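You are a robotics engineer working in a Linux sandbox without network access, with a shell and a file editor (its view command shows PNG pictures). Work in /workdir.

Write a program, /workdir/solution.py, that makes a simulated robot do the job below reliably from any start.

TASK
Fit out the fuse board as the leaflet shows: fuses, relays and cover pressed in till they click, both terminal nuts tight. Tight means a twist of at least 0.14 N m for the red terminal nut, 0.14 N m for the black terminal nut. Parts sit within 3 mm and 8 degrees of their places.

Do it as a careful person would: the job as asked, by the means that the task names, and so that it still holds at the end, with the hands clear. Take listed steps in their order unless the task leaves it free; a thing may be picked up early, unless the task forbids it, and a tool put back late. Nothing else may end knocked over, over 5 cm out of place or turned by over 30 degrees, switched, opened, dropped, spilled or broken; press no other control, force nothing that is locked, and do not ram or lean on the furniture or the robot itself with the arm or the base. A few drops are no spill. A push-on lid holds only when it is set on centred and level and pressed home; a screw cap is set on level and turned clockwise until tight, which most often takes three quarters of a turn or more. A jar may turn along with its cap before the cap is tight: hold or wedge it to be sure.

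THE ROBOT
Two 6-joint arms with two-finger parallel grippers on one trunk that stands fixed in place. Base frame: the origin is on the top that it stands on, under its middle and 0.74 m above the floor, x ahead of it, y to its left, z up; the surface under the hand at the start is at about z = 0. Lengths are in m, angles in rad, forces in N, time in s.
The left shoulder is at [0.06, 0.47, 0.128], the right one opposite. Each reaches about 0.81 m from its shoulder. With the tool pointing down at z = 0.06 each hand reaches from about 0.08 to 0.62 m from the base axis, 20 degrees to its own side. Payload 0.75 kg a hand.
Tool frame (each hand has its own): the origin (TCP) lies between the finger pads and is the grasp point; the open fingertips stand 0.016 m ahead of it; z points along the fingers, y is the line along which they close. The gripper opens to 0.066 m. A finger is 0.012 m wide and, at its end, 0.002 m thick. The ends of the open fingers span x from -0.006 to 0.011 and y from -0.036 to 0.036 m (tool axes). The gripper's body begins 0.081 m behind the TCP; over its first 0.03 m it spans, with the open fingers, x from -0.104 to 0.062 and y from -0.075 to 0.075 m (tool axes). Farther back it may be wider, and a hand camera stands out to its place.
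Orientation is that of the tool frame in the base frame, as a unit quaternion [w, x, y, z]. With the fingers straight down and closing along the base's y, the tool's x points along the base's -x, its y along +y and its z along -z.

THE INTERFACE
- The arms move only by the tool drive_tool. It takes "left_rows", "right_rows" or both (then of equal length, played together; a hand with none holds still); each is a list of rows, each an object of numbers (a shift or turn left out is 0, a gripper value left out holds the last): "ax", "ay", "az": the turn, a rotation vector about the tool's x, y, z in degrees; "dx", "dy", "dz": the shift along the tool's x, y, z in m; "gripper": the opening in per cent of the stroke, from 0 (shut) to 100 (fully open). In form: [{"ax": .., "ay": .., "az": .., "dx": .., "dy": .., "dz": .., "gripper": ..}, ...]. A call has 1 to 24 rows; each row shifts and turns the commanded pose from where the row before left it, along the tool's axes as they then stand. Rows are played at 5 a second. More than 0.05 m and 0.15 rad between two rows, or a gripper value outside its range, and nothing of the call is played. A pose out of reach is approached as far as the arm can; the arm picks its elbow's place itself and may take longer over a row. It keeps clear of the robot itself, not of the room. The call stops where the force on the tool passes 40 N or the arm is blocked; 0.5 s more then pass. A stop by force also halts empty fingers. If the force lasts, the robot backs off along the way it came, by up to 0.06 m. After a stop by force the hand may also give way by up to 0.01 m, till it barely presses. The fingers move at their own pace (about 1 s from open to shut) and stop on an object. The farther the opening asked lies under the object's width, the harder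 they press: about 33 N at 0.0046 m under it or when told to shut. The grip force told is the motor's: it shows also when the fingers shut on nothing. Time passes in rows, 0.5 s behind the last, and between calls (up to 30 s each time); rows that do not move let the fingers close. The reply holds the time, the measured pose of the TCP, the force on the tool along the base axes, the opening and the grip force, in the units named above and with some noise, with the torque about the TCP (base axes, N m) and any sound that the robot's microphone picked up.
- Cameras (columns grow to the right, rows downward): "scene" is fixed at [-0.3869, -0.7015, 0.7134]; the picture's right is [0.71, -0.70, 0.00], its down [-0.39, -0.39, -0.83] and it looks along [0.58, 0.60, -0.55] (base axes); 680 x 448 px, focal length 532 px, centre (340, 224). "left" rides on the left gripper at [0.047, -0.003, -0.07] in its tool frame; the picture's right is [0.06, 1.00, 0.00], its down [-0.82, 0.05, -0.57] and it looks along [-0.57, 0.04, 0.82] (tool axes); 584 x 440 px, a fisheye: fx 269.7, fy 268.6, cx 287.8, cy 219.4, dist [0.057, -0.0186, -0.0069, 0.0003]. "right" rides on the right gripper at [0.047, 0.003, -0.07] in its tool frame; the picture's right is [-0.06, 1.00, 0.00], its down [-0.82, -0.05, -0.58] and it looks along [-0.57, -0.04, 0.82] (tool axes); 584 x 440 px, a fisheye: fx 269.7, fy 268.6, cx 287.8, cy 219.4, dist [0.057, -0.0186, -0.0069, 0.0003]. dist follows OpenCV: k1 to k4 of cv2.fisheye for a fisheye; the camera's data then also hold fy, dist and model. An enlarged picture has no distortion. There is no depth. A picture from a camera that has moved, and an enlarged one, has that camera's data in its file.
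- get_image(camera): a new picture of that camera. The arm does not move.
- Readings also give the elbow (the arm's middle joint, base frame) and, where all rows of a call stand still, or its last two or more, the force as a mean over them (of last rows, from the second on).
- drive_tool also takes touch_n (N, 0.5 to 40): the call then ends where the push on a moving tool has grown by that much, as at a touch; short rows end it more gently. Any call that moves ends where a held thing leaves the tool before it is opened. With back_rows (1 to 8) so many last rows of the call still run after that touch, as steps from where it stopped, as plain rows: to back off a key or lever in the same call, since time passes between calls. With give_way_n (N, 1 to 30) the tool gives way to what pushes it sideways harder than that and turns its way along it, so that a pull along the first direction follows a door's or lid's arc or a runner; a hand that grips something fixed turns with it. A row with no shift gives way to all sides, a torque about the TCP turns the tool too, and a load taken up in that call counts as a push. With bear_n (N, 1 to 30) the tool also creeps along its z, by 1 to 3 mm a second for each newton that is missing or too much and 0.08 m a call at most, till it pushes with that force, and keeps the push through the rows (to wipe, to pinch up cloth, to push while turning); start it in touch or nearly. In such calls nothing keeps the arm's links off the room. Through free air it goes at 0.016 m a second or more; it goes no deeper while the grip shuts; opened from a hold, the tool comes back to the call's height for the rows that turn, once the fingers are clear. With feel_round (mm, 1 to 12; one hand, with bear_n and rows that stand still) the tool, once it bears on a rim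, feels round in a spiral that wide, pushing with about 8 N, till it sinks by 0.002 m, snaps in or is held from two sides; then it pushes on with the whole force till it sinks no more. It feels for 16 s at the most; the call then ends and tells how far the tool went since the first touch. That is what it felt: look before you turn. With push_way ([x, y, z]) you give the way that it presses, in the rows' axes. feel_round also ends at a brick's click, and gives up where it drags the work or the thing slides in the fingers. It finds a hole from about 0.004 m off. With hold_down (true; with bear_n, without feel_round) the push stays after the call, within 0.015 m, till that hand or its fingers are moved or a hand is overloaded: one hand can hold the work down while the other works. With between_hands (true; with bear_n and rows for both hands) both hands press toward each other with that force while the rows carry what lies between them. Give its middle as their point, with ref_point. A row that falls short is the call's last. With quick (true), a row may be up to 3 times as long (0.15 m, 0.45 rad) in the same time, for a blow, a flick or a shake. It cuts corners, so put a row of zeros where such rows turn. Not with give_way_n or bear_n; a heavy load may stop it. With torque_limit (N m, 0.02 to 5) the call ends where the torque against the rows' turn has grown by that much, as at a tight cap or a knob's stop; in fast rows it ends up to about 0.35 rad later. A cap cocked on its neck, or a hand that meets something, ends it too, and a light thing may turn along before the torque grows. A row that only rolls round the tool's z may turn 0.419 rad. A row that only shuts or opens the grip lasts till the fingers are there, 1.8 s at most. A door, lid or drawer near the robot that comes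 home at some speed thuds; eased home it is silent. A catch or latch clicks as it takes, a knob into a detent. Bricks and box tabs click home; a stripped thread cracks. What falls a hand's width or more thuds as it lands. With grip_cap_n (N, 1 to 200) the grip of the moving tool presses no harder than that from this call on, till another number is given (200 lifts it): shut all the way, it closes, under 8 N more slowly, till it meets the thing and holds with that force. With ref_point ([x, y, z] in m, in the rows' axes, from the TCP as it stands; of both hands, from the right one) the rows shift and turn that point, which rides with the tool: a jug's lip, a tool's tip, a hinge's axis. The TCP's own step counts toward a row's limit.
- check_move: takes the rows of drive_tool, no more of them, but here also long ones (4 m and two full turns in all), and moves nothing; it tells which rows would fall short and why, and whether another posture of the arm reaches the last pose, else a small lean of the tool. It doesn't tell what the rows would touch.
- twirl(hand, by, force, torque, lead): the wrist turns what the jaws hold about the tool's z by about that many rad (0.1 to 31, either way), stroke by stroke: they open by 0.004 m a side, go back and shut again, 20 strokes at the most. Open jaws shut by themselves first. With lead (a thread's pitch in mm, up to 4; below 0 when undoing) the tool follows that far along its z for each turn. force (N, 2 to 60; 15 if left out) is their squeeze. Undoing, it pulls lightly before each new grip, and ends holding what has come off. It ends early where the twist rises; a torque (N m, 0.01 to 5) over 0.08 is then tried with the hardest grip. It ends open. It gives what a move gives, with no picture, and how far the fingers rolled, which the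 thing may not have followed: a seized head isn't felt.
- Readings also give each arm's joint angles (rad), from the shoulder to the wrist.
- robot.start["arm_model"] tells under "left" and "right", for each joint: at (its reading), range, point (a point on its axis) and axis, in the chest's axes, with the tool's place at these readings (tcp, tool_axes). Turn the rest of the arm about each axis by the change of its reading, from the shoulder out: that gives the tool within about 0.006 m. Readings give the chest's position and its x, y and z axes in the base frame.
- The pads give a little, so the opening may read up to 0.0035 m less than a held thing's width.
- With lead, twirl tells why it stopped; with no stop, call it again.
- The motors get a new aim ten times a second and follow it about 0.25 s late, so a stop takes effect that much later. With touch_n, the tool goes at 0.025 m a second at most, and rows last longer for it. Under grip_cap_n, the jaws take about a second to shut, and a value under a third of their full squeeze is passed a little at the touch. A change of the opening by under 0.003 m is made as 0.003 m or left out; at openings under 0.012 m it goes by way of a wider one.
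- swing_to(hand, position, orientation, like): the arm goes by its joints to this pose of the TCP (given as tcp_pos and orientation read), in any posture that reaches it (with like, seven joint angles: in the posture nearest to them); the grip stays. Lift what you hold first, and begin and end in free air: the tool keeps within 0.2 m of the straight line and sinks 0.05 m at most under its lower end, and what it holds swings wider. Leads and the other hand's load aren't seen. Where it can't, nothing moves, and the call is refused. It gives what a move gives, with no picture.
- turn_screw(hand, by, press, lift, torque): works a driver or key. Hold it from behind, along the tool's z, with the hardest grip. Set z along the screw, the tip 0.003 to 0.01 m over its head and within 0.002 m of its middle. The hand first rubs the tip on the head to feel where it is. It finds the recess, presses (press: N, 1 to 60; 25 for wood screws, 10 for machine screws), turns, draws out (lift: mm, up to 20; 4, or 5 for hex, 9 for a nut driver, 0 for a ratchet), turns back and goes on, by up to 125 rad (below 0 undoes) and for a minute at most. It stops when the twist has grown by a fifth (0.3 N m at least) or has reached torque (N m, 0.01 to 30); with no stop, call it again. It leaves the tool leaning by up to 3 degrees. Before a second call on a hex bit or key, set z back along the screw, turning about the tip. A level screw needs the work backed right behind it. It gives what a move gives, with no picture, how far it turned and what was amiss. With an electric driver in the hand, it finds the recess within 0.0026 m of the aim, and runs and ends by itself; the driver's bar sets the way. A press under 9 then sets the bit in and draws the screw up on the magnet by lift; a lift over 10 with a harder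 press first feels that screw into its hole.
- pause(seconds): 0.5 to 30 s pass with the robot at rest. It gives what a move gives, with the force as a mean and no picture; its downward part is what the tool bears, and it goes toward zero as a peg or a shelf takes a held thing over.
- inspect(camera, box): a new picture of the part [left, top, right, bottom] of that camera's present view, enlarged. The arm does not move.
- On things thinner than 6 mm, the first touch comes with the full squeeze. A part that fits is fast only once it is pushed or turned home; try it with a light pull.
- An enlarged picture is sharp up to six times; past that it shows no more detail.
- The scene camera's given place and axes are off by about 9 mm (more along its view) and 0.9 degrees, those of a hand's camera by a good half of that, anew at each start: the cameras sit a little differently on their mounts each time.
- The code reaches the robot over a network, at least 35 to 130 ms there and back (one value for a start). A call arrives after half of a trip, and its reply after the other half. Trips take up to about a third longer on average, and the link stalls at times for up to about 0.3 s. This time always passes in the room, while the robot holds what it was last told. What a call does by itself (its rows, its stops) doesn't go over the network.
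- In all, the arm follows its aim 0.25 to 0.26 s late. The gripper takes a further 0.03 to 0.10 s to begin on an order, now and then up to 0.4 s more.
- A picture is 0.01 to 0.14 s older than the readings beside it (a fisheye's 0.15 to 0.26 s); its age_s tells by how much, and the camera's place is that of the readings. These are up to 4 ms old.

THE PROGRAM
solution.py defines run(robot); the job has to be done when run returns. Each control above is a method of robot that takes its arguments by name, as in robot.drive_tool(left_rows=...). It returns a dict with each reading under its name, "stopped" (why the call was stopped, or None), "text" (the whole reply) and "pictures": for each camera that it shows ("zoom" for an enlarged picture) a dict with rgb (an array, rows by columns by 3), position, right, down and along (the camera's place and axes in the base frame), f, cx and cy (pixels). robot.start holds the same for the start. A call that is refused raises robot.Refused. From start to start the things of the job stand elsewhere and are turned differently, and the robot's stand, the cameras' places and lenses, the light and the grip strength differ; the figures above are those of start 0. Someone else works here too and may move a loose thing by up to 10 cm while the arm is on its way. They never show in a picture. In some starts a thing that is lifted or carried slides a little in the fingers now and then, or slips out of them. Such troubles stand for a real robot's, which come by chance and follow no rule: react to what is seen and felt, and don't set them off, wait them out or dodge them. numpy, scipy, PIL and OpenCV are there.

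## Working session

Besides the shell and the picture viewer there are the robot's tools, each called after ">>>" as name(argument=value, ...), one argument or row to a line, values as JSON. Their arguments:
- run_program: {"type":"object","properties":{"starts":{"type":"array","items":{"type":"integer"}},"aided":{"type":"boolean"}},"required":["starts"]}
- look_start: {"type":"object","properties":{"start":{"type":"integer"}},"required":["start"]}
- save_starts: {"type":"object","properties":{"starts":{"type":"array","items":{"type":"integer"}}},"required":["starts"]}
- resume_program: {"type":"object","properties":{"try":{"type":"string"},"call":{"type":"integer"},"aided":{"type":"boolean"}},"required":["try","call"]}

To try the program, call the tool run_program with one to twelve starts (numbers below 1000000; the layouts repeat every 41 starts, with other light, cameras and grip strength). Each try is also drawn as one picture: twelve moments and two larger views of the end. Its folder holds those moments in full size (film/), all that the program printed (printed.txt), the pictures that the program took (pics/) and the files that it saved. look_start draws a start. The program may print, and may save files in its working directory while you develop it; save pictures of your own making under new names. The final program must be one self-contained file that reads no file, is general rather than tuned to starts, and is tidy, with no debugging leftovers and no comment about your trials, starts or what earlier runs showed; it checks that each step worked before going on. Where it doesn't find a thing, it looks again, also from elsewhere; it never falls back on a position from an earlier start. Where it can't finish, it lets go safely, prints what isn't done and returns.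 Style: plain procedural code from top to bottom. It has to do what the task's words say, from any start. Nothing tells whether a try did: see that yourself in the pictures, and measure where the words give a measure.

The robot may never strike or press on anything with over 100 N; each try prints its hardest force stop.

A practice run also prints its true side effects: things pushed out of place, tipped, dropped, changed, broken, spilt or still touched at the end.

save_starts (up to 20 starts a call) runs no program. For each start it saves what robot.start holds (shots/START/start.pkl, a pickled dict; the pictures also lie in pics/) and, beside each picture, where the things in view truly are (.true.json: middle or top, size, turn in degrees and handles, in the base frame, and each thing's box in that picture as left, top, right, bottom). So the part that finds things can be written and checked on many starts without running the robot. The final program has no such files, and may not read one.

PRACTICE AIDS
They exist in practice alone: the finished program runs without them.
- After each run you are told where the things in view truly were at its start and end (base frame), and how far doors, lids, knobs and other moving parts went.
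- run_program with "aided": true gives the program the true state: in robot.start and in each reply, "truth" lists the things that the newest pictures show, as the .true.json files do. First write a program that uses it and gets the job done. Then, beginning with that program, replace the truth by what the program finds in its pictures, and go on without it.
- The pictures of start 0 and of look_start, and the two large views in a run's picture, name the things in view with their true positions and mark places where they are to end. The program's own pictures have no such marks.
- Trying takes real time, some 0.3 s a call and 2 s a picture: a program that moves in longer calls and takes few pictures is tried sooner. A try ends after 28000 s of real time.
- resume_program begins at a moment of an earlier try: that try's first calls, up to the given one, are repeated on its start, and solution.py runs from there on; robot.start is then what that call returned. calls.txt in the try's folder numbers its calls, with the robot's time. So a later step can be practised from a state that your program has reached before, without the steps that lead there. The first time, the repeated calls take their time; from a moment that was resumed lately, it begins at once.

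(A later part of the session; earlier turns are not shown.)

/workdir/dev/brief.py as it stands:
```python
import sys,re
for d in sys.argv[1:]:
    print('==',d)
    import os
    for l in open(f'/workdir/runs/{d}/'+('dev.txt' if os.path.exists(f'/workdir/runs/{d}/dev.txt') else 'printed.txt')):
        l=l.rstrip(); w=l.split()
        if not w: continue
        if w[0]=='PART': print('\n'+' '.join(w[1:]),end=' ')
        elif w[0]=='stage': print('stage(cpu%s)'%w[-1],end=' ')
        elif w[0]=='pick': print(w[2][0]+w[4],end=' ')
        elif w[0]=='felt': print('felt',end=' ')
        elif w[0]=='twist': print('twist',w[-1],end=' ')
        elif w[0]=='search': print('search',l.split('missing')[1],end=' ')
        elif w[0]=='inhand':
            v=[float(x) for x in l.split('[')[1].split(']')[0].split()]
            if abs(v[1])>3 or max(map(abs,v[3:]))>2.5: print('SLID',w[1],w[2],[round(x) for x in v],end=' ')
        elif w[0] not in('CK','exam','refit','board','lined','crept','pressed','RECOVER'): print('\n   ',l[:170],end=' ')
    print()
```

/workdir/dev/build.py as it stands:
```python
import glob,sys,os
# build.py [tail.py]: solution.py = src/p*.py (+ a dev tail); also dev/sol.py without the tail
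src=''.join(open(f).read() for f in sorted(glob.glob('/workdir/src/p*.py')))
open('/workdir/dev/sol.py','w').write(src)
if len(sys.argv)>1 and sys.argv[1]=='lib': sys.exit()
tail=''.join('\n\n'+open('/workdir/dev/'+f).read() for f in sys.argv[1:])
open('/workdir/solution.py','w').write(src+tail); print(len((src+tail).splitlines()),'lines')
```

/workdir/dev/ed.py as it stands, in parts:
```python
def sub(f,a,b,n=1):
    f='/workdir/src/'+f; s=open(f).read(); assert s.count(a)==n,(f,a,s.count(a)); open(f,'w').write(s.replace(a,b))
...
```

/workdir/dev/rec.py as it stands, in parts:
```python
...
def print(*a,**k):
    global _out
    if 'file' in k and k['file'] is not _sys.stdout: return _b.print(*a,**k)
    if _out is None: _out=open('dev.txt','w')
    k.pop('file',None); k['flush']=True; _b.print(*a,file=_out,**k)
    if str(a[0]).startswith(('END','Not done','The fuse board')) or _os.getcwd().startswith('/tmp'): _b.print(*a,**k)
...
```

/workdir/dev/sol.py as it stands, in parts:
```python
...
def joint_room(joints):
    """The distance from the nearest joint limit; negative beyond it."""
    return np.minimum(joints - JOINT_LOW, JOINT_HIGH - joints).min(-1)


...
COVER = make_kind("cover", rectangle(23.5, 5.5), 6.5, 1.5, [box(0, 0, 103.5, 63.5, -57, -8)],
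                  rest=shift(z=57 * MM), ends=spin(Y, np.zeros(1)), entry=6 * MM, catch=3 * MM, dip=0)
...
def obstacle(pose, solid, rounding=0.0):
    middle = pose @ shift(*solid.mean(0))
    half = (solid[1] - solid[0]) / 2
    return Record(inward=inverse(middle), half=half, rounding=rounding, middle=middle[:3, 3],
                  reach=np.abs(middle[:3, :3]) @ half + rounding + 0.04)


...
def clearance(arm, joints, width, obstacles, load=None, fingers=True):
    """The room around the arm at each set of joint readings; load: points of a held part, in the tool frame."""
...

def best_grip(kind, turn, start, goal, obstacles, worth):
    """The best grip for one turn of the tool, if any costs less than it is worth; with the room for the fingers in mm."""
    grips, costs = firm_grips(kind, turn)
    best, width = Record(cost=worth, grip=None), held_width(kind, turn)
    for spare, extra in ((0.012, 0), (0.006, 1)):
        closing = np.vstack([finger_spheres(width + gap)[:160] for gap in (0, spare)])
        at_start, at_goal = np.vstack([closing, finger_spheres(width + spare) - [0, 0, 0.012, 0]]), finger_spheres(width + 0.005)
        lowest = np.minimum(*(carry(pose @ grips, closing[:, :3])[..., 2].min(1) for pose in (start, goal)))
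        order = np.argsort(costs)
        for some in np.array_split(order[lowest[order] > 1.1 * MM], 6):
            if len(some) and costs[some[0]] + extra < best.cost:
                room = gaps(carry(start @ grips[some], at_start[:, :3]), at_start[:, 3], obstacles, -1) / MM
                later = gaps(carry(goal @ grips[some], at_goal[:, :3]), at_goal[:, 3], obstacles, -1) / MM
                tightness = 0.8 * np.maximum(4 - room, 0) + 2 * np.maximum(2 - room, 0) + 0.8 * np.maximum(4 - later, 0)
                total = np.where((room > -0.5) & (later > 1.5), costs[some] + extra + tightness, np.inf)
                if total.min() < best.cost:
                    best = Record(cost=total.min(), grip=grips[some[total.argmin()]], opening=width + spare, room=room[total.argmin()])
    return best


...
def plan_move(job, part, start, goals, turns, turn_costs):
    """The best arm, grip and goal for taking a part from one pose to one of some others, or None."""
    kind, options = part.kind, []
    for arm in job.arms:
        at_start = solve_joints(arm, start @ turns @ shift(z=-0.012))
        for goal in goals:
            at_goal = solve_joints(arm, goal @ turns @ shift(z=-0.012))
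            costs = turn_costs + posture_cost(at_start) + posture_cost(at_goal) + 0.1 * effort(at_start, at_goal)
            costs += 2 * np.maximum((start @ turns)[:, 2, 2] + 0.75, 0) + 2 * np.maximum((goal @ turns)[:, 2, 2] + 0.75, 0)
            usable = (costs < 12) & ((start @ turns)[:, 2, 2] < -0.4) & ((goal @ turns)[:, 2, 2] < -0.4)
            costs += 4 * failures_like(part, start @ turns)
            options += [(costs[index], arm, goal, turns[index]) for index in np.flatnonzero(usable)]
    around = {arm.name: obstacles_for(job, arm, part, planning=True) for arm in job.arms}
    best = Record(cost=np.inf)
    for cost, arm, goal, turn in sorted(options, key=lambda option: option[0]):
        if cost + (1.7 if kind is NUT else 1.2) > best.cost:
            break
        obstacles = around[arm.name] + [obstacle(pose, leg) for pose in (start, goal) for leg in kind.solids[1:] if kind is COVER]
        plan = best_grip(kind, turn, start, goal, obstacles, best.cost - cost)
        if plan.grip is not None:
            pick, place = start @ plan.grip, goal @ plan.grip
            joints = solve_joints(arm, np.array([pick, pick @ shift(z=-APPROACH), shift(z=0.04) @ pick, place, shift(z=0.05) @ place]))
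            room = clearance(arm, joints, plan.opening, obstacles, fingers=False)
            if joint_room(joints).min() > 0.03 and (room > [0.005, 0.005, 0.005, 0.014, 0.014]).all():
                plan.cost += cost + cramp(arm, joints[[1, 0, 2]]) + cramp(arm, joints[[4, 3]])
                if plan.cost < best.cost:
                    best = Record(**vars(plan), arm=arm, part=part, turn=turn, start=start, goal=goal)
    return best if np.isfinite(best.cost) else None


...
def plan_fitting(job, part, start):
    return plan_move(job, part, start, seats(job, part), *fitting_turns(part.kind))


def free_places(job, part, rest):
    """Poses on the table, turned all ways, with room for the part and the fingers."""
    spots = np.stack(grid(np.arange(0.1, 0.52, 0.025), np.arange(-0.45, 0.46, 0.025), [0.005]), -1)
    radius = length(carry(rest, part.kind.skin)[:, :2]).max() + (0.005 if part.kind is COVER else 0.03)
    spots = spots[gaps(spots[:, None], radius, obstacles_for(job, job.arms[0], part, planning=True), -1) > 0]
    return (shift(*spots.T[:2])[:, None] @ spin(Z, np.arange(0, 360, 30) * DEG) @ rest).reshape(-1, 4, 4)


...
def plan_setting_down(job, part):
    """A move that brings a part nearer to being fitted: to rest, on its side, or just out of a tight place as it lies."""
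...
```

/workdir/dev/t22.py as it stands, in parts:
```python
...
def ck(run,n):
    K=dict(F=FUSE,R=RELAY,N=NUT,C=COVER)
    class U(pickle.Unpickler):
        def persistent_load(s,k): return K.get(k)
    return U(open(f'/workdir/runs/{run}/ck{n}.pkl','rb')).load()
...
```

```bash
cd /workdir/dev; cat > e1.py <<'E'
from ed import *
sub('p7_plan.py','def best_grip(kind, turn, start, goal, obstacles, worth):','def best_grip(kind, turn, start, goal, around_start, around_goal, worth):')
sub('p7_plan.py','at_start[:, 3], obstacles, -1)','at_start[:, 3], around_start, -1)')
sub('p7_plan.py','at_goal[:, 3], obstacles, -1)','at_goal[:, 3], around_goal, -1)')
sub('p7_plan.py','''        obstacles = around[arm.name] + [obstacle(pose, leg) for pose in (start, goal) for leg in kind.solids[1:] if kind is COVER]
        plan = best_grip(kind, turn, start, goal, obstacles, best.cost - cost)
''','''        around_start, around_goal = (around[arm.name] + [obstacle(pose, COVER.solids[1])] * (kind is COVER) for pose in (start, goal))
        plan = best_grip(kind, turn, start, goal, around_start, around_goal, best.cost - cost)
''')
sub('p7_plan.py','''            room = clearance(arm, joints, plan.opening, obstacles, fingers=False)
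            if joint_room(joints).min() > 0.03 and (room > [0.005, 0.005, 0.005, 0.014, 0.014]).all():
''','''            if (joint_room(joints).min() > 0.03 and clearance(arm, joints[:3], plan.opening, around_start, fingers=False).min() > 0.005
                    and clearance(arm, joints[3:], plan.opening, around_goal, fingers=False).min() > 0.014):
''')
E
python3 e1.py; python3 build.py lib; cat t22.py | head -20; cat > t79.py <<'E'
from t37 import *
import sol,time
J=ck('051_start127',139); c=J.parts[-1]; print(c.pose)
class R:
    Refused=Exception
    def check_move(s,**k): return dict(text='')
for a in J.arms: a.robot=R()
t=time.time(); p=plan_fitting(J,c,c.pose); print(p and (p.cost,p.arm.name,p.room),time.time()-t)
t=time.time(); p=plan_setting_down(J,c); print(p and (p.cost,p.arm.name,p.room),time.time()-t, len(free_places(J,c,COVER.rest)))
E
python3 t79.py
```

```text
from off import *
import io
def ck(run,n):
    K=dict(F=FUSE,R=RELAY,N=NUT,C=COVER)
    class U(pickle.Unpickler):
        def persistent_load(s,k): return K.get(k)
    return U(open(f'/workdir/runs/{run}/ck{n}.pkl','rb')).load()
if __name__=='__main__':
  J=ck('025_start2',225)
  for run in ('025_start2','026_start2'):
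    st,D=pickle.load(open(f'/workdir/runs/{run}/views.pkl','rb')); job,V,st=load(f'/workdir/runs/{run}/views.pkl')
    for v,d in zip(V,D):
        if d['n']<215 or d['n']==229: continue
        v.arm.errors=d['errors']; place_view(v); T=tool_pose(v.arm,v.joints)
        g=search_edges(NUT_HOLE,[shift(z=.005 if d['n']>220 else .03)@J.seat],(v,v.grey,v.free*0+1),24)[0]
        f=fit_edges(NUT_HOLE,g,[(v,v.grey,v.free*0+1)],[4,3,2,2],np.r_[[1e-4]*3,.004,.004,.02],.05)
        o=v.pose[:3,3]; r=unit(carry(f.pose,np.array([[0,0,.006]]))[0]-o); t=(J.seat[:2,3]-o[:2])@r[:2]/(r[:2]@r[:2])
        print(d['n'],round(f.share,2),'by axis',(o+t*r-J.seat[:3,3])*1000-[0,0,6],'by size',(f.pose[:3,3]-J.seat[:3,3])*1000,'tcp',(T[:3,3]-J.seat[:3,3])*1000,round(v.joints[5],2))
[[ 0.05 -0.98  0.22  0.34]
 [ 0.99  0.02 -0.12 -0.11]
 [ 0.11  0.22  0.97  0.08]
 [ 0.    0.    0.    1.  ]]
(np.float64(2.143168182739763), 'right', np.float64(3.9999999999999964)) 0.03056049346923828
(np.float64(2.034435601920442), 'right', np.float64(3.9999999999999964)) 2.735215663909912 780
```

```bash
cd /workdir/dev; rm -rf /tmp/src_052; cp -r ../src /tmp/src_052; python3 build.py rec.py xd.py
```

```text
2043 lines
```

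>>> run_program(
  starts=[165,167,168,169,172,173,174,175,177,179,180,181],
)

```text
start 165: the program ran to its end; ended at 1332 s after 873 calls; force stops 0; side effects: none; picture: runs/052_start165/film.png
truly, at the start (base frame, m): blue fuse middle [0.465, 0.353, 0.005], turned 65.0 degrees; red fuse middle [0.146, -0.023, 0.005], turned -37.0 degrees; green fuse middle [0.368, 0.378, 0.005], turned 88.0 degrees; yellow fuse middle [0.128, 0.17, 0.005], turned -88.0 degrees; green fuse middle [0.26, 0.125, 0.005], turned 117.0 degrees; yellow fuse middle [0.393, 0.162, 0.005], turned -154.0 degrees; orange fuse middle [0.217, 0.024, 0.005], turned 179.0 degrees; black relay middle [0.195, 0.16, 0.018], turned 114.0 degrees; cream relay middle [0.276, 0.263, 0.018], turned -98.0 degrees; red terminal nut middle [0.231, -0.044, 0.008], turned 91.0 degrees; black terminal nut middle [0.481, -0.216, 0.008], turned 3.0 degrees; fuse cover middle [0.461, -0.378, 0.033], turned -140.0 degrees; leaflet middle [0.594, 0.059, 0.133], turned -87.0 degrees
truly, at the end (base frame, m): blue fuse middle [0.384, 0.106, 0.043], turned -90.0 degrees; red fuse middle [0.384, 0.073, 0.043], turned 90.0 degrees; orange fuse middle [0.384, 0.04, 0.043], turned 91.0 degrees; green fuse middle [0.336, 0.073, 0.043], turned -90.0 degrees; yellow fuse middle [0.336, 0.106, 0.043], turned -90.0 degrees; green fuse middle [0.384, 0.007, 0.043], turned 90.0 degrees; yellow fuse middle [0.336, 0.04, 0.043], turned -90.0 degrees; orange fuse middle [0.336, 0.007, 0.043], turned -89.0 degrees; black relay middle [0.386, -0.04, 0.044], turned -90.0 degrees; cream relay middle [0.334, -0.04, 0.044], turned 90.0 degrees; red terminal nut middle [0.396, -0.11, 0.038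], turned 60.0 degrees; black terminal nut middle [0.324, -0.11, 0.038], turned 33.0 degrees; fuse cover middle [0.36, 0.028, 0.053], turned 90.0 degrees
The fuse board is fitted out.
END t 1332.1 calls 873 pics 131 {'thud': 0, 'pop': 0, 'crack': 0, 'left the tool': 0, 'snap': 11} setbacks 0 MB 279 cpu 75

start 167: the program ran to its end; ended at 1255 s after 888 calls; force stops 0; side effects: none; picture: runs/052_start167/film.png
truly, at the start (base frame, m): blue fuse middle [0.134, 0.153, 0.005], turned -48.0 degrees; red fuse middle [0.467, 0.369, 0.005], turned -85.0 degrees; orange fuse middle [0.477, 0.187, 0.005], turned 149.0 degrees; green fuse middle [0.254, 0.377, 0.005], turned -71.0 degrees; yellow fuse middle [0.486, 0.256, 0.005], turned -20.0 degrees; green fuse middle [0.252, 0.023, 0.005], turned -177.0 degrees; yellow fuse middle [0.492, 0.482, 0.005], turned -23.0 degrees; orange fuse middle [0.24, 0.276, 0.005], turned 77.0 degrees; black relay middle [0.355, 0.566, 0.018], turned 106.0 degrees; cream relay middle [0.17, 0.368, 0.018], turned -6.0 degrees; red terminal nut middle [0.446, -0.086, 0.008], turned 75.0 degrees; black terminal nut middle [0.205, 0.143, 0.008], turned 133.0 degrees; fuse cover middle [0.103, -0.266, 0.033], turned 149.0 degrees; leaflet middle [0.639, 0.151, 0.133], turned -85.0 degrees
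truly, at the end (base frame, m): blue fuse middle [0.384, 0.206, 0.043], turned -90.0 degrees; red fuse middle [0.384, 0.173, 0.043], turned 90.0 degrees; orange fuse middle [0.384, 0.14, 0.043], turned 90.0 degrees; green fuse middle [0.336, 0.173, 0.043], turned -89.0 degrees; yellow fuse middle [0.336, 0.206, 0.043], turned -89.0 degrees; green fuse middle [0.384, 0.107, 0.043], turned 91.0 degrees; yellow fuse middle [0.336, 0.14, 0.044], turned -90.0 degrees; orange fuse middle [0.336, 0.107, 0.043], turned -90.0 degrees; black relay middle [0.385, 0.061, 0.045], turned 90.0 degrees; cream relay middle [0.334, 0.06, 0.045], turned 89.0 degrees; red terminal nut middle [0.396, -0.01, 0.038], turned 76.0 degrees; black terminal nut middle [0.324, -0.01, 0.038], turned 118.0 degrees; fuse cover middle [0.36, 0.128, 0.053], turned 90.0 degrees
The fuse board is fitted out.
END t 1254.7 calls 888 pics 124 {'thud': 0, 'pop': 0, 'crack': 0, 'left the tool': 0, 'snap': 11} setbacks 0 MB 325 cpu 67

start 168: the program ran to its end; ended at 1443 s after 882 calls; force stops 0; side effects: none; picture: runs/052_start168/film.png
truly, at the start (base frame, m): blue fuse middle [0.402, 0.166, 0.005], turned 46.0 degrees; red fuse middle [0.44, 0.002, 0.005], turned -16.0 degrees; orange fuse middle [0.08, 0.12, 0.005], turned 80.0 degrees; green fuse middle [0.466, 0.291, 0.005], turned -87.0 degrees; yellow fuse middle [0.156, 0.249, 0.005], turned -71.0 degrees; green fuse middle [0.354, 0.372, 0.005], turned 118.0 degrees; yellow fuse middle [0.19, -0.004, 0.005], turned 138.0 degrees; orange fuse middle [0.147, -0.137, 0.005], turned -141.0 degrees; black relay middle [0.423, 0.23, 0.018], turned 19.0 degrees; cream relay middle [0.2, 0.337, 0.018], turned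 70.0 degrees; red terminal nut middle [0.198, -0.075, 0.008], turned -107.0 degrees; black terminal nut middle [0.112, -0.304, 0.008], turned -49.0 degrees; fuse cover middle [0.259, -0.36, 0.033], turned 102.0 degrees; leaflet middle [0.591, 0.019, 0.133], turned -91.0 degrees
truly, at the end (base frame, m): blue fuse middle [0.334, 0.056, 0.044], turned -90.0 degrees; red fuse middle [0.334, 0.023, 0.043], turned -90.0 degrees; orange fuse middle [0.286, -0.043, 0.043], turned -89.0 degrees; green fuse middle [0.286, 0.023, 0.044], turned -90.0 degrees; yellow fuse middle [0.286, -0.011, 0.043], turned -90.0 degrees; green fuse middle [0.334, -0.043, 0.043], turned -90.0 degrees; yellow fuse middle [0.286, 0.056, 0.043], turned -90.0 degrees; orange fuse middle [0.334, -0.01, 0.043], turned 91.0 degrees; black relay middle [0.336, -0.091, 0.044], turned 90.0 degrees; cream relay middle [0.284, -0.09, 0.045], turned -91.0 degrees; red terminal nut middle [0.346, -0.16, 0.038], turned 146.0 degrees; black terminal nut middle [0.274, -0.16, 0.038], turned -76.0 degrees; fuse cover middle [0.31, -0.022, 0.053], turned 90.0 degrees
The fuse board is fitted out.
END t 1443.1 calls 882 pics 137 {'thud': 0, 'pop': 0, 'crack': 0, 'left the tool': 0, 'snap': 11} setbacks 1 MB 240 cpu 74

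start 169: the program ran to its end; ended at 1372 s after 766 calls; force stops 0; side effects: none; picture: runs/052_start169/film.png
truly, at the start (base frame, m): blue fuse middle [0.199, -0.017, 0.005], turned -10.0 degrees; red fuse middle [0.165, 0.304, 0.005], turned -118.0 degrees; orange fuse middle [0.437, 0.095, 0.005], turned 63.0 degrees; green fuse middle [0.035, 0.169, 0.005], turned 22.0 degrees; yellow fuse middle [0.248, 0.166, 0.026], turned 135.0 degrees; green fuse middle [0.108, 0.211, 0.005], turned -21.0 degrees; yellow fuse middle [0.128, 0.095, 0.005], turned 116.0 degrees; orange fuse middle [0.394, 0.35, 0.005], turned 102.0 degrees; black relay middle [0.316, 0.358, 0.018], turned 25.0 degrees; cream relay middle [0.203, 0.362, 0.018], turned 37.0 degrees; red terminal nut middle [0.108, -0.132, 0.008], turned 87.0 degrees; black terminal nut middle [0.272, -0.466, 0.008], turned 67.0 degrees; fuse cover middle [0.416, -0.342, 0.033], turned 97.0 degrees; leaflet middle [0.616, -0.103, 0.133], turned -90.0 degrees
truly, at the end (base frame, m): blue fuse middle [0.334, 0.056, 0.043], turned -90.0 degrees; red fuse middle [0.334, 0.023, 0.044], turned -90.0 degrees; orange fuse middle [0.334, -0.01, 0.043], turned -90.0 degrees; green fuse middle [0.286, 0.023, 0.043], turned 90.0 degrees; yellow fuse middle [0.286, -0.01, 0.043], turned 90.0 degrees; green fuse middle [0.334, -0.043, 0.043], turned -90.0 degrees; yellow fuse middle [0.286, 0.056, 0.043], turned 90.0 degrees; orange fuse middle [0.286, -0.043, 0.043], turned -90.0 degrees; black relay middle [0.336, -0.09, 0.044], turned 91.0 degrees; cream relay middle [0.284, -0.09, 0.044], turned 89.0 degrees; red terminal nut middle [0.346, -0.16, 0.038], turned -32.0 degrees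; black terminal nut middle [0.274, -0.16, 0.038], turned 126.0 degrees; fuse cover middle [0.31, -0.022, 0.053], turned 90.0 degrees
The fuse board is fitted out.
END t 1372.1 calls 766 pics 118 {'thud': 0, 'pop': 0, 'crack': 0, 'left the tool': 0, 'snap': 11} setbacks 0 MB 267 cpu 59

start 172: the program ran to its end; ended at 1361 s after 892 calls; force stops 0; side effects: none; picture: runs/052_start172/film.png
truly, at the start (base frame, m): blue fuse middle [0.176, 0.13, 0.005], turned -1.0 degrees; red fuse middle [0.265, 0.077, 0.005], turned -41.0 degrees; orange fuse middle [0.248, -0.094, 0.005], turned 12.0 degrees; green fuse middle [0.195, 0.2, 0.005], turned -145.0 degrees; yellow fuse middle [0.235, 0.01, 0.005], turned -72.0 degrees; green fuse middle [0.481, -0.078, 0.005], turned -102.0 degrees; yellow fuse middle [0.518, 0.134, 0.005], turned 141.0 degrees; orange fuse middle [0.257, 0.188, 0.005], turned 86.0 degrees; black relay middle [0.092, 0.128, 0.018], turned -112.0 degrees; cream relay middle [0.391, 0.269, 0.018], turned 79.0 degrees; red terminal nut middle [0.195, -0.249, 0.008], turned -143.0 degrees; black terminal nut middle [0.21, -0.492, 0.008], turned 146.0 degrees; fuse cover middle [0.371, -0.342, 0.033], turned -178.0 degrees; leaflet middle [0.645, -0.131, 0.133], turned -88.0 degrees
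truly, at the end (base frame, m): blue fuse middle [0.384, 0.006, 0.043], turned -90.0 degrees; red fuse middle [0.384, -0.027, 0.043], turned 90.0 degrees; orange fuse middle [0.384, -0.06, 0.043], turned 90.0 degrees; green fuse middle [0.336, -0.027, 0.043], turned -90.0 degrees; yellow fuse middle [0.336, -0.06, 0.043], turned 90.0 degrees; green fuse middle [0.384, -0.093, 0.043], turned 90.0 degrees; yellow fuse middle [0.336, 0.006, 0.043], turned -90.0 degrees; orange fuse middle [0.336, -0.093, 0.043], turned -91.0 degrees; black relay middle [0.386, -0.14, 0.045], turned -90.0 degrees; cream relay middle [0.334, -0.14, 0.045], turned -89.0 degrees; red terminal nut middle [0.396, -0.21, 0.038], turned 100.0 degrees; black terminal nut middle [0.324, -0.21, 0.038], turned -154.0 degrees; fuse cover middle [0.36, -0.072, 0.053], turned -90.0 degrees
The fuse board is fitted out.
END t 1361.0 calls 892 pics 134 {'thud': 0, 'pop': 0, 'crack': 0, 'left the tool': 0, 'snap': 11} setbacks 0 MB 263 cpu 66

start 173: the program ran to its end; ended at 1325 s after 790 calls; force stops 0; side effects: none; picture: runs/052_start173/film.png
truly, at the start (base frame, m): blue fuse middle [0.149, 0.272, 0.005], turned 114.0 degrees; red fuse middle [0.122, 0.02, 0.005], turned 5.0 degrees; orange fuse middle [0.349, 0.106, 0.013], turned 94.0 degrees; green fuse middle [0.12, 0.178, 0.005], turned -7.0 degrees; yellow fuse middle [0.237, 0.256, 0.005], turned -13.0 degrees; green fuse middle [0.227, 0.198, 0.005], turned -153.0 degrees; yellow fuse middle [0.218, -0.091, 0.005], turned -158.0 degrees; orange fuse middle [0.179, -0.142, 0.005], turned 5.0 degrees; black relay middle [0.423, 0.211, 0.018], turned -97.0 degrees; cream relay middle [0.515, 0.197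, 0.018], turned 53.0 degrees; red terminal nut middle [0.222, -0.339, 0.008], turned -68.0 degrees; black terminal nut middle [0.233, -0.436, 0.008], turned 38.0 degrees; fuse cover middle [0.408, -0.385, 0.033], turned -95.0 degrees; leaflet middle [0.658, -0.08, 0.133], turned -88.0 degrees
truly, at the end (base frame, m): blue fuse middle [0.384, 0.006, 0.043], turned -90.0 degrees; red fuse middle [0.384, -0.027, 0.043], turned -91.0 degrees; orange fuse middle [0.336, -0.094, 0.044], turned -91.0 degrees; green fuse middle [0.336, -0.027, 0.043], turned -91.0 degrees; yellow fuse middle [0.336, -0.06, 0.043], turned -90.0 degrees; green fuse middle [0.384, -0.093, 0.044], turned -90.0 degrees; yellow fuse middle [0.336, 0.006, 0.043], turned 91.0 degrees; orange fuse middle [0.384, -0.06, 0.044], turned 91.0 degrees; black relay middle [0.386, -0.141, 0.045], turned -90.0 degrees; cream relay middle [0.334, -0.14, 0.044], turned 88.0 degrees; red terminal nut middle [0.396, -0.21, 0.038], turned -66.0 degrees; black terminal nut middle [0.324, -0.21, 0.038], turned 67.0 degrees; fuse cover middle [0.36, -0.072, 0.053], turned -90.0 degrees
The fuse board is fitted out.
END t 1324.7 calls 790 pics 125 {'thud': 0, 'pop': 0, 'crack': 0, 'left the tool': 0, 'snap': 11} setbacks 0 MB 260 cpu 82

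start 174: the program ran to its end; ended at 1344 s after 870 calls; force stops 0; side effects: none; picture: runs/052_start174/film.png
truly, at the start (base frame, m): blue fuse middle [0.195, 0.349, 0.005], turned 109.0 degrees; red fuse middle [0.518, 0.3, 0.005], turned 29.0 degrees; orange fuse middle [0.451, -0.049, 0.005], turned -9.0 degrees; green fuse middle [0.488, 0.098, 0.005], turned -45.0 degrees; yellow fuse middle [0.44, 0.283, 0.005], turned 68.0 degrees; green fuse middle [0.207, 0.202, 0.005], turned -54.0 degrees; yellow fuse middle [0.079, 0.157, 0.005], turned -153.0 degrees; orange fuse middle [0.41, 0.179, 0.005], turned 22.0 degrees; black relay middle [0.233, 0.429, 0.018], turned -123.0 degrees; cream relay middle [0.274, 0.088, 0.018], turned 76.0 degrees; red terminal nut middle [0.12, -0.144, 0.008], turned 20.0 degrees; black terminal nut middle [0.188, -0.22, 0.008], turned 177.0 degrees; fuse cover middle [0.391, -0.29, 0.033], turned -126.0 degrees; leaflet middle [0.652, 0.002, 0.133], turned -88.0 degrees
truly, at the end (base frame, m): blue fuse middle [0.384, 0.106, 0.044], turned -90.0 degrees; red fuse middle [0.384, 0.073, 0.043], turned -89.0 degrees; orange fuse middle [0.384, 0.041, 0.043], turned 90.0 degrees; green fuse middle [0.384, 0.007, 0.043], turned 90.0 degrees; yellow fuse middle [0.336, 0.106, 0.043], turned -90.0 degrees; green fuse middle [0.336, 0.073, 0.043], turned -90.0 degrees; yellow fuse middle [0.336, 0.04, 0.043], turned -90.0 degrees; orange fuse middle [0.336, 0.007, 0.044], turned -89.0 degrees; black relay middle [0.386, -0.04, 0.045], turned -91.0 degrees; cream relay middle [0.334, -0.04, 0.044], turned 92.0 degrees; red terminal nut middle [0.396, -0.11, 0.038], turned -95.0 degrees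; black terminal nut middle [0.324, -0.11, 0.038], turned 177.0 degrees; fuse cover middle [0.36, 0.028, 0.053], turned 90.0 degrees
The fuse board is fitted out.
END t 1344.2 calls 870 pics 126 {'thud': 0, 'pop': 0, 'crack': 0, 'left the tool': 0, 'snap': 11} setbacks 0 MB 276 cpu 64

start 175: the program ran to its end; ended at 1324 s after 845 calls; force stops 0; side effects: none; picture: runs/052_start175/film.png
truly, at the start (base frame, m): blue fuse middle [0.476, 0.299, 0.005], turned -131.0 degrees; red fuse middle [0.26, -0.108, 0.005], turned 24.0 degrees; orange fuse middle [0.274, 0.054, 0.005], turned -178.0 degrees; green fuse middle [0.405, 0.076, 0.005], turned 139.0 degrees; yellow fuse middle [0.28, 0.349, 0.005], turned -129.0 degrees; green fuse middle [0.19, 0.037, 0.005], turned 47.0 degrees; yellow fuse middle [0.051, 0.239, 0.005], turned 109.0 degrees; orange fuse middle [0.492, -0.183, 0.005], turned -162.0 degrees; black relay middle [0.483, 0.139, 0.018], turned 4.0 degrees; cream relay middle [0.232, 0.182, 0.018], turned 23.0 degrees; red terminal nut middle [0.121, -0.189, 0.008], turned 46.0 degrees; black terminal nut middle [0.196, -0.176, 0.008], turned -115.0 degrees; fuse cover middle [0.329, -0.416, 0.033], turned -138.0 degrees; leaflet middle [0.643, -0.083, 0.133], turned -88.0 degrees
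truly, at the end (base frame, m): blue fuse middle [0.384, 0.006, 0.043], turned -90.0 degrees; red fuse middle [0.384, -0.027, 0.043], turned 89.0 degrees; orange fuse middle [0.336, -0.094, 0.043], turned -90.0 degrees; green fuse middle [0.384, -0.093, 0.043], turned -89.0 degrees; yellow fuse middle [0.336, 0.006, 0.043], turned -91.0 degrees; green fuse middle [0.336, -0.027, 0.043], turned 90.0 degrees; yellow fuse middle [0.336, -0.06, 0.043], turned 90.0 degrees; orange fuse middle [0.384, -0.06, 0.043], turned 90.0 degrees; black relay middle [0.386, -0.14, 0.045], turned -90.0 degrees; cream relay middle [0.334, -0.141, 0.044], turned 90.0 degrees; red terminal nut middle [0.396, -0.21, 0.038], turned 16.0 degrees; black terminal nut middle [0.324, -0.21, 0.038], turned -76.0 degrees; fuse cover middle [0.36, -0.072, 0.053], turned -90.0 degrees
The fuse board is fitted out.
END t 1324.0 calls 845 pics 126 {'thud': 0, 'pop': 0, 'crack': 0, 'left the tool': 0, 'snap': 11} setbacks 0 MB 252 cpu 76

start 177: the program ran to its end; ended at 1352 s after 808 calls; force stops 0; side effects: none; picture: runs/052_start177/film.png
truly, at the start (base frame, m): blue fuse middle [0.558, 0.205, 0.005], turned -59.0 degrees; red fuse middle [0.581, 0.14, 0.005], turned 110.0 degrees; orange fuse middle [0.205, 0.356, 0.005], turned 15.0 degrees; green fuse middle [0.129, 0.027, 0.005], turned -55.0 degrees; yellow fuse middle [0.227, 0.121, 0.005], turned 109.0 degrees; green fuse middle [0.492, -0.063, 0.005], turned -23.0 degrees; yellow fuse middle [0.226, 0.183, 0.005], turned -177.0 degrees; orange fuse middle [0.232, 0.023, 0.005], turned 81.0 degrees; black relay middle [0.493, 0.18, 0.018], turned -5.0 degrees; cream relay middle [0.381, 0.382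, 0.018], turned -62.0 degrees; red terminal nut middle [0.313, -0.334, 0.008], turned 176.0 degrees; black terminal nut middle [0.479, -0.176, 0.008], turned -109.0 degrees; fuse cover middle [0.133, -0.186, 0.033], turned 155.0 degrees; leaflet middle [0.636, -0.165, 0.133], turned -89.0 degrees
truly, at the end (base frame, m): blue fuse middle [0.384, 0.056, 0.043], turned -90.0 degrees; red fuse middle [0.384, 0.023, 0.043], turned -91.0 degrees; orange fuse middle [0.336, -0.043, 0.043], turned -90.0 degrees; green fuse middle [0.336, 0.023, 0.043], turned 90.0 degrees; yellow fuse middle [0.336, 0.056, 0.043], turned 91.0 degrees; green fuse middle [0.384, -0.043, 0.043], turned 90.0 degrees; yellow fuse middle [0.336, -0.01, 0.043], turned -91.0 degrees; orange fuse middle [0.384, -0.01, 0.043], turned 91.0 degrees; black relay middle [0.386, -0.09, 0.045], turned -90.0 degrees; cream relay middle [0.334, -0.09, 0.044], turned 89.0 degrees; red terminal nut middle [0.396, -0.16, 0.038], turned 179.0 degrees; black terminal nut middle [0.324, -0.16, 0.038], turned -109.0 degrees; fuse cover middle [0.36, -0.022, 0.053], turned 90.0 degrees
The fuse board is fitted out.
END t 1351.6 calls 808 pics 134 {'thud': 0, 'pop': 0, 'crack': 0, 'left the tool': 0, 'snap': 11} setbacks 1 MB 257 cpu 61

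start 179: the program ran to its end; ended at 1350 s after 781 calls; force stops 0; side effects: none; picture: runs/052_start179/film.png
truly, at the start (base frame, m): blue fuse middle [0.4, 0.009, 0.005], turned -177.0 degrees; red fuse middle [0.379, 0.404, 0.005], turned -26.0 degrees; orange fuse middle [0.178, 0.224, 0.005], turned 147.0 degrees; green fuse middle [0.333, 0.143, 0.009], turned 90.0 degrees; yellow fuse middle [0.306, 0.363, 0.005], turned -156.0 degrees; green fuse middle [0.178, -0.05, 0.005], turned -26.0 degrees; yellow fuse middle [0.228, 0.37, 0.005], turned 165.0 degrees; orange fuse middle [0.446, 0.364, 0.005], turned -19.0 degrees; black relay middle [0.107, 0.017, 0.018], turned 113.0 degrees; cream relay middle [0.076, -0.047, 0.018], turned -51.0 degrees; red terminal nut middle [0.241, -0.224, 0.008], turned -50.0 degrees; black terminal nut middle [0.213, -0.347, 0.008], turned 95.0 degrees; fuse cover middle [0.432, -0.43, 0.033], turned -131.0 degrees; leaflet middle [0.572, 0.055, 0.133], turned -78.0 degrees
truly, at the end (base frame, m): blue fuse middle [0.334, 0.056, 0.043], turned 90.0 degrees; red fuse middle [0.334, 0.023, 0.043], turned -90.0 degrees; orange fuse middle [0.334, -0.01, 0.043], turned -90.0 degrees; green fuse middle [0.334, -0.043, 0.043], turned -90.0 degrees; yellow fuse middle [0.286, -0.01, 0.043], turned -90.0 degrees; green fuse middle [0.286, 0.023, 0.043], turned 90.0 degrees; yellow fuse middle [0.286, 0.056, 0.043], turned -90.0 degrees; orange fuse middle [0.286, -0.043, 0.043], turned -90.0 degrees; black relay middle [0.336, -0.091, 0.045], turned 90.0 degrees; cream relay middle [0.284, -0.09, 0.045], turned -90.0 degrees; red terminal nut middle [0.346, -0.16, 0.038], turned -47.0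 degrees; black terminal nut middle [0.274, -0.16, 0.038], turned 124.0 degrees; fuse cover middle [0.31, -0.022, 0.053], turned -90.0 degrees
The fuse board is fitted out.
END t 1349.5 calls 781 pics 121 {'thud': 0, 'pop': 0, 'crack': 0, 'left the tool': 0, 'snap': 11} setbacks 0 MB 257 cpu 66

start 180: the program ran to its end; ended at 1569 s after 1022 calls; force stops 0; side effects: none; picture: runs/052_start180/film.png
truly, at the start (base frame, m): blue fuse middle [0.251, 0.388, 0.005], turned 5.0 degrees; red fuse middle [0.195, 0.317, 0.005], turned -137.0 degrees; orange fuse middle [0.509, 0.137, 0.005], turned 63.0 degrees; green fuse middle [0.556, 0.213, 0.005], turned -159.0 degrees; yellow fuse middle [0.523, 0.303, 0.005], turned 76.0 degrees; green fuse middle [0.096, 0.332, 0.005], turned -77.0 degrees; yellow fuse middle [0.247, 0.089, 0.005], turned -162.0 degrees; orange fuse middle [0.356, 0.196, 0.007], turned 93.0 degrees; black relay middle [0.445, 0.371, 0.018], turned -9.0 degrees; cream relay middle [0.196, 0.051, 0.018], turned 129.0 degrees; red terminal nut middle [0.206, -0.154, 0.008], turned -178.0 degrees; black terminal nut middle [0.262, -0.083, 0.008], turned 35.0 degrees; fuse cover middle [0.348, -0.343, 0.033], turned 90.0 degrees; leaflet middle [0.651, -0.071, 0.133], turned -92.0 degrees
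truly, at the end (base frame, m): blue fuse middle [0.384, 0.106, 0.043], turned -91.0 degrees; red fuse middle [0.384, 0.073, 0.043], turned -89.0 degrees; orange fuse middle [0.384, 0.04, 0.043], turned -90.0 degrees; green fuse middle [0.384, 0.007, 0.043], turned -89.0 degrees; yellow fuse middle [0.336, 0.04, 0.043], turned -90.0 degrees; green fuse middle [0.336, 0.073, 0.043], turned -90.0 degrees; yellow fuse middle [0.336, 0.106, 0.043], turned -91.0 degrees; orange fuse middle [0.336, 0.007, 0.043], turned -91.0 degrees; black relay middle [0.386, -0.04, 0.044], turned 89.0 degrees; cream relay middle [0.334, -0.04, 0.044], turned 89.0 degrees; red terminal nut middle [0.396, -0.11, 0.038], turned -31.0 degrees; black terminal nut middle [0.324, -0.11, 0.038], turned -74.0 degrees; fuse cover middle [0.36, 0.028, 0.053], turned 90.0 degrees
The fuse board is fitted out.
END t 1569.4 calls 1022 pics 151 {'thud': 0, 'pop': 0, 'crack': 0, 'left the tool': 0, 'snap': 11} setbacks 2 MB 269 cpu 76

start 181: the program ran to its end; ended at 1296 s after 823 calls; force stops 0; side effects: none; picture: runs/052_start181/film.png
truly, at the start (base frame, m): blue fuse middle [0.289, 0.415, 0.005], turned -50.0 degrees; red fuse middle [0.371, 0.226, 0.009], turned -141.0 degrees; orange fuse middle [0.133, 0.296, 0.005], turned 122.0 degrees; green fuse middle [0.449, 0.193, 0.005], turned 157.0 degrees; yellow fuse middle [0.102, -0.017, 0.005], turned -121.0 degrees; green fuse middle [0.34, 0.121, 0.005], turned 177.0 degrees; yellow fuse middle [0.419, 0.074, 0.005], turned 110.0 degrees; orange fuse middle [0.051, 0.094, 0.005], turned 73.0 degrees; black relay middle [0.175, -0.029, 0.018], turned -59.0 degrees; cream relay middle [0.229, 0.304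, 0.018], turned -11.0 degrees; red terminal nut middle [0.094, -0.169, 0.008], turned -178.0 degrees; black terminal nut middle [0.127, -0.281, 0.008], turned 2.0 degrees; fuse cover middle [0.291, -0.313, 0.033], turned -42.0 degrees; leaflet middle [0.579, -0.078, 0.133], turned -86.0 degrees
truly, at the end (base frame, m): blue fuse middle [0.334, 0.056, 0.043], turned -90.0 degrees; red fuse middle [0.334, 0.023, 0.043], turned -90.0 degrees; orange fuse middle [0.286, -0.043, 0.043], turned -90.0 degrees; green fuse middle [0.286, 0.023, 0.043], turned -90.0 degrees; yellow fuse middle [0.286, -0.01, 0.043], turned -90.0 degrees; green fuse middle [0.334, -0.043, 0.044], turned -90.0 degrees; yellow fuse middle [0.286, 0.056, 0.043], turned -89.0 degrees; orange fuse middle [0.334, -0.01, 0.043], turned -90.0 degrees; black relay middle [0.336, -0.09, 0.045], turned -91.0 degrees; cream relay middle [0.284, -0.09, 0.044], turned 90.0 degrees; red terminal nut middle [0.346, -0.16, 0.038], turned 151.0 degrees; black terminal nut middle [0.274, -0.16, 0.038], turned -8.0 degrees; fuse cover middle [0.31, -0.022, 0.053], turned -90.0 degrees
The fuse board is fitted out.
END t 1296.2 calls 823 pics 124 {'thud': 0, 'pop': 0, 'crack': 0, 'left the tool': 0, 'snap': 11} setbacks 0 MB 243 cpu 61
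```

```bash
cd /workdir/dev; python3 brief.py $(ls ../runs | grep ^052) | tr '\n' ' ' | sed 's/== /\n== /g' | sed -E 's/[0-9]+ (blue|red|orange|green|yellow|cream|black|clear) (fuse|relay|terminal nut|cover) [0-9]+@[0-9]+/|/g' | cut -c1-1100
```

```text
== 052_start165 search  []  | l5.6      TIPS 66@128 True  | r5.4      TIPS 104@194 True  | stage(cpu3) l4.5 stage(cpu2) r3.4 r5.3      TIPS 205@330 True  | stage(cpu5) l6.3 r5.3  | stage(cpu1) l3.3 l5.6  | stage(cpu2) l3.5 l5.8 felt      TIPS 452@580 True  | stage(cpu5) l6.9 l5.8      TIPS 529@680 True  | stage(cpu6) l3.2 l5.6      TIPS 603@766 True  | l2.8 felt  | search  [] l3.0  | r2.2 twist True  | r2.2 twist True  | r3.2      The fuse board is fitted out.      END t 1332.1 calls 873 pics 131 {'thud': 0, 'pop': 0, 'crack': 0, 'left the tool': 0, 'snap': 11} setbacks 0 MB 279 cpu 75  
== 052_start167 search  []  | l6.2      TIPS 100@176 True  | l5.6      TIPS 135@224 True  | stage(cpu1) l3.8 l6.0  | stage(cpu4) l3.3 r5.7 felt      TIPS 256@389 True  | stage(cpu2) l3.4 l5.6      TIPS 330@490 True  | stage(cpu2) l3.6 l5.7  | l6.6  | l6.0      TIPS 570@671 True  | l3.4 felt  | l2.4 felt  | l2.5 twist True  | r2.7 twist True  | r4.8      The fuse board is fitted out.      END t 1254.7 calls 888 pics 124 {'thud': 0, 'pop': 0, 'crack': 0, 'left the tool': 0, 'snap': 11} setbacks 0 MB 325 cpu 67  
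== 052_start168 search  []  | l6.2 SLID 61@119 0.92 [0, 3, 0, -4, 0, 0]      Setback with the blue fuse: it has turned in the fingers.  | stage(cpu2) l3.3 l5.7      TIPS 140@238 True  | stage(cpu2) l4.6 l6.9      TIPS 194@327 True  | r5.9      TIPS 237@390 True  | l7.7      TIPS 274@453 True  | stage(cpu12) r3.4 l5.7      TIPS 347@576 True  | l5.8      TIPS 387@645 True  | stage(cpu2) l3.4 l5.9      TIPS 500@739 True  | stage(cpu4) l3.6 l5.7      TIPS 607@846 True  | l3.5 SLID 631@880 0.85 [0, -1, 0, 1, 0, -4] felt  | l3.5 felt  | r2.8 twist True  | r2.1 felt twist True  | r2.7      The fuse board is fitted out.      END t 1443.1 calls 882 pics 137 {'thud': 0, 'pop': 0, 'crack': 0, 'left the tool': 0, 'snap': 11} setbacks 1 MB 240 cpu 74  
== 052_start169 search  []  | stage(cpu7) r3.4 l5.3      TIPS 98@195 True  | l6.7  | stage(cpu1) l3.7 l5.6      TIPS 182@320 True  | l5.9  | r6.0      TIPS 253@429 True  | l6.0      TIPS 298@482 True  | stage(cpu3) l5.6 l8.2      TIPS 432@698 True  | l6.1      TIPS 469@756 True  | l3.6 felt  | l3.4 SLID 519@837 0.71 [0, -3, 0, 1, 0, 0] felt  | r2.6 twist True  | r2.3 twist True  | search  [] r2.4 SLID 736@1332 0.94 [0, 0, 0, -3, 0, 0] SLID 740@1338 0.92 [0, 0, 0, 3, 0, 0] SLID 751@1351 0.87 [0, 0, 0, -4, 0, 0]      The fuse board is fitted out.      END t 1372.1 calls 766 pics 118 {'thud': 0, 'pop': 0, 'crack': 0, 'left the tool': 0, 'snap': 11} setbacks 0 MB 267 cpu 59  
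== 052_start172 search  []  | stage(cpu3) l3.4 l5.3      TIPS 115@168 True  | stage(cpu2) l3.2 r5.3      TIPS 179@250 True  | r5.3  | stage(cpu2) r3.8 r5.3      TIPS 284@386 True  | stage(cpu1) l4.1 l5.5      TIPS 344@484 True  | l6.3      TIPS 385@544 True  | search  ['creamrelay'] stage(cpu6) r3.5 r5.6  | l7.4      TIPS 484@720 True  | search  [] l3.8 felt  | stage(cpu3) l1.4 r2.0 felt  | r3.2 twist True  | r2.4 twist True  | r2.4      The fuse board is fitted out.      END t 1361.0 calls 892 pics 134 {'thud': 0, 'pop': 0, 'crack': 0, 'left the tool': 0, 'snap': 11} setbacks 0 MB 263 cpu 66  
== 052_start173 search  []  | stage(cpu2) l3.6 l5.3 felt      TIPS 154@204 True  | l5.4      TIPS 191@267 True  | r5.5      TIPS 231@322 True  | l7.0      TIPS 267@387 True  | stage(cpu5) r3.3 r5.6 SLID 316@439 0.96 [0, 0, 0, 0, 0, -3]      TIPS 338@477 True  | l6.1      TIPS 383@540 True  | l7.2      TIPS 427@605 True  | stage(cpu8) l5.7 l5.9      TIPS 499@719 True  | l3.6 felt  | search  [] stage(cpu3) l1.6 r1.8 felt  | r2.8 twist True  | r2.5 twist True  | r2.3      The fuse board is fitted out.      END t 1324.7 calls 790 pics 125 {'thud': 0, 'pop': 0, 'crack': 0, 'left the tool': 0, 'snap': 11} setbacks 0 MB 260 cpu 82  
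== 052_start174 search  []  | stage(cpu2) l3.7 l5.7  | stage(cpu1) l3.3 l5.4      TIPS 215@262 True  | stage(cpu3) r4.0 r5.5 felt  | stage(cpu3) l3.7 r5.5      TIPS 342@454 True  | l6.6  | stage(cpu1) l3.3 l5.8      TIPS 484@598 True  | l5.7      TIPS 531@660 True  | stage(cpu4) l3.2 l5.7      TIPS 593@759 True  | l2.8 felt  | l3.6 felt  | r2.3 twist True  | r2.5 twist True  | r3.2      The fuse board is fitted out.      END t 1344.2 calls 870 pics 126 {'thud': 0, 'pop': 0, 'crack': 0, 'left the tool': 0, 'snap': 11} setbacks 0 MB 276 cpu 64  
== 052_start175 search  []  | l5.8      TIPS 71@140 True  | stage(cpu3) r3.5 r5.3      TIPS 152@236 True  | stage(cpu5) r3.5 r5.6      TIPS 208@324 True  | stage(cpu2) l3.6 l5.8      TIPS 267@421 True  | l6.1  | r7.1      TIPS 342@529 True  | stage(cpu4) l3.4 r5.8  | stage(cpu9) l4.0 l6.1      TIPS 541@715 True  | l3.7 felt  | stage(cpu2) l1.5 r1.8 felt  | r2.2 twist True  | r2.3 twist True  | r2.5      The fuse board is fitted out.      END t 1324.0 calls 845 pics 126 {'thud': 0, 'pop': 0, 'crack': 0, 'left the tool': 0, 'snap': 11} setbacks 0 MB 252 cpu 76  
== 052_start177 search  []  | l5.5  | l5.4 felt  | l6.4      Setback with the orange fuse: it has turned in the fingers.  | stage(cpu5) l3.4 r5.3      TIPS 195@322 True  | stage(cpu1) r4.8 r5.1  | r6.0      TIPS 287@463 True  | stage(cpu4) l3.4 r5.6      TIPS 355@572 True  | l8.5      TIPS 391@634 True  | stage(cpu2) l3.7 l5.7      TIPS 520@731 True  | l3.3 felt  | search  [] l3.9 felt  | r2.2 twist True  | r2.3 twist True  | r2.6      The fuse board is fitted out.      END t 1351.6 calls 808 pics 134 {'thud': 0, 'pop': 0, 'crack': 0, 'left the tool': 0, 'snap': 11} setbacks 1 MB 257 cpu 61  
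== 052_start179 search  []  | stage(cpu6) l4.0 l5.5  | l7.3  | l9.2      TIPS 165@288 True  | stage(cpu3) l4.0 l5.4      TIPS 234@388 True  | stage(cpu2) l3.7 l6.0  | stage(cpu4) r3.3 r8.5 SLID 392@548 0.68 [0, 0, 0, 0, 0, -3]      TIPS 414@587 True  | l6.9  | stage(cpu2) l3.3 l6.0      TIPS 508@730 True  | r2.2 felt  | r1.8 felt  | r2.5 twist True  | r2.2 felt twist True  | r2.4 SLID 759@1319 0.91 [0, 0, 0, 3, 0, 0]      The fuse board is fitted out.      END t 1349.5 calls 781 pics 121 {'thud': 0, 'pop': 0, 'crack': 0, 'left the tool': 0, 'snap': 11} setbacks 0 MB 257 cpu 66  
== 052_start180 search  []  | stage(cpu2) l3.7 l5.3      TIPS 164@174 True  | l6.1  | stage(cpu2) l4.0 l5.3      TIPS 251@298 True  | stage(cpu1) l3.7 SLID 265@320 0.74 [0, 1, 0, 3, 0, 0] l5.3      TIPS 305@380 True  | stage(cpu2) l3.4 l5.4 SLID 358@446 1.0 [0, 0, 0, -2, 0, -5]      TIPS 379@476 True  | stage(cpu2) l3.9 l6.0      TIPS 484@567 True  | l6.2      TIPS 527@631 True  | stage(cpu3) l3.5 l5.7 SLID 567@689 1.0 [0, -2, 0, 3, 0, 1]      TIPS 594@730 True  | r2.0 felt  | l3.1 felt  | r2.0 twist True  | r2.4 felt      Setback with the red terminal nut: it is not on its stud.  | search  [] stage(cpu8) r2.1      Setback with the red terminal nut: it is not on its stud.  | search  [] search  [] stage(cpu6) r5.9 SLID 899@1306 0.71 [0, 0, 0, -1, 0, -3] r2.3 twist True  | r3.3      The fuse board is fitted out.      END t 1569.4 calls 1022 pics 151 {'thud': 0, 'pop': 0, 'crack': 0, 'left the tool': 0, 'snap': 11} setbacks 2 MB 269 cpu 76  
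== 052_start181 search  []  | l7.9  | stage(cpu3) l4.5 l5.3      TIPS 124@199 True  | stage(cpu3) l4.6 SLID 164@235 0.85 [0, 3, 0, -8, 0, 3] l5.6 felt      TIPS 213@311 True  | stage(cpu3) l4.5 SLID 243@348 0.85 [0, 0, 0, -4, 0, 0] l5.7  | stage(cpu2) l3.6 l5.4      TIPS 338@479 True  | stage(cpu2) l3.5 l5.8      TIPS 395@568 True  | l5.8      TIPS 439@637 True  | stage(cpu2) l3.6 l5.7      TIPS 556@729 True  | l3.4 felt  | r1.7 felt  | r2.6 twist True  | r2.3 twist True  | r2.6      The fuse board is fitted out.      END t 1296.2 calls 823 pics 124 {'thud': 0, 'pop': 0, 'crack': 0, 'left the tool': 0, 'snap': 11} setbacks 0 MB 243 cpu 61  
```

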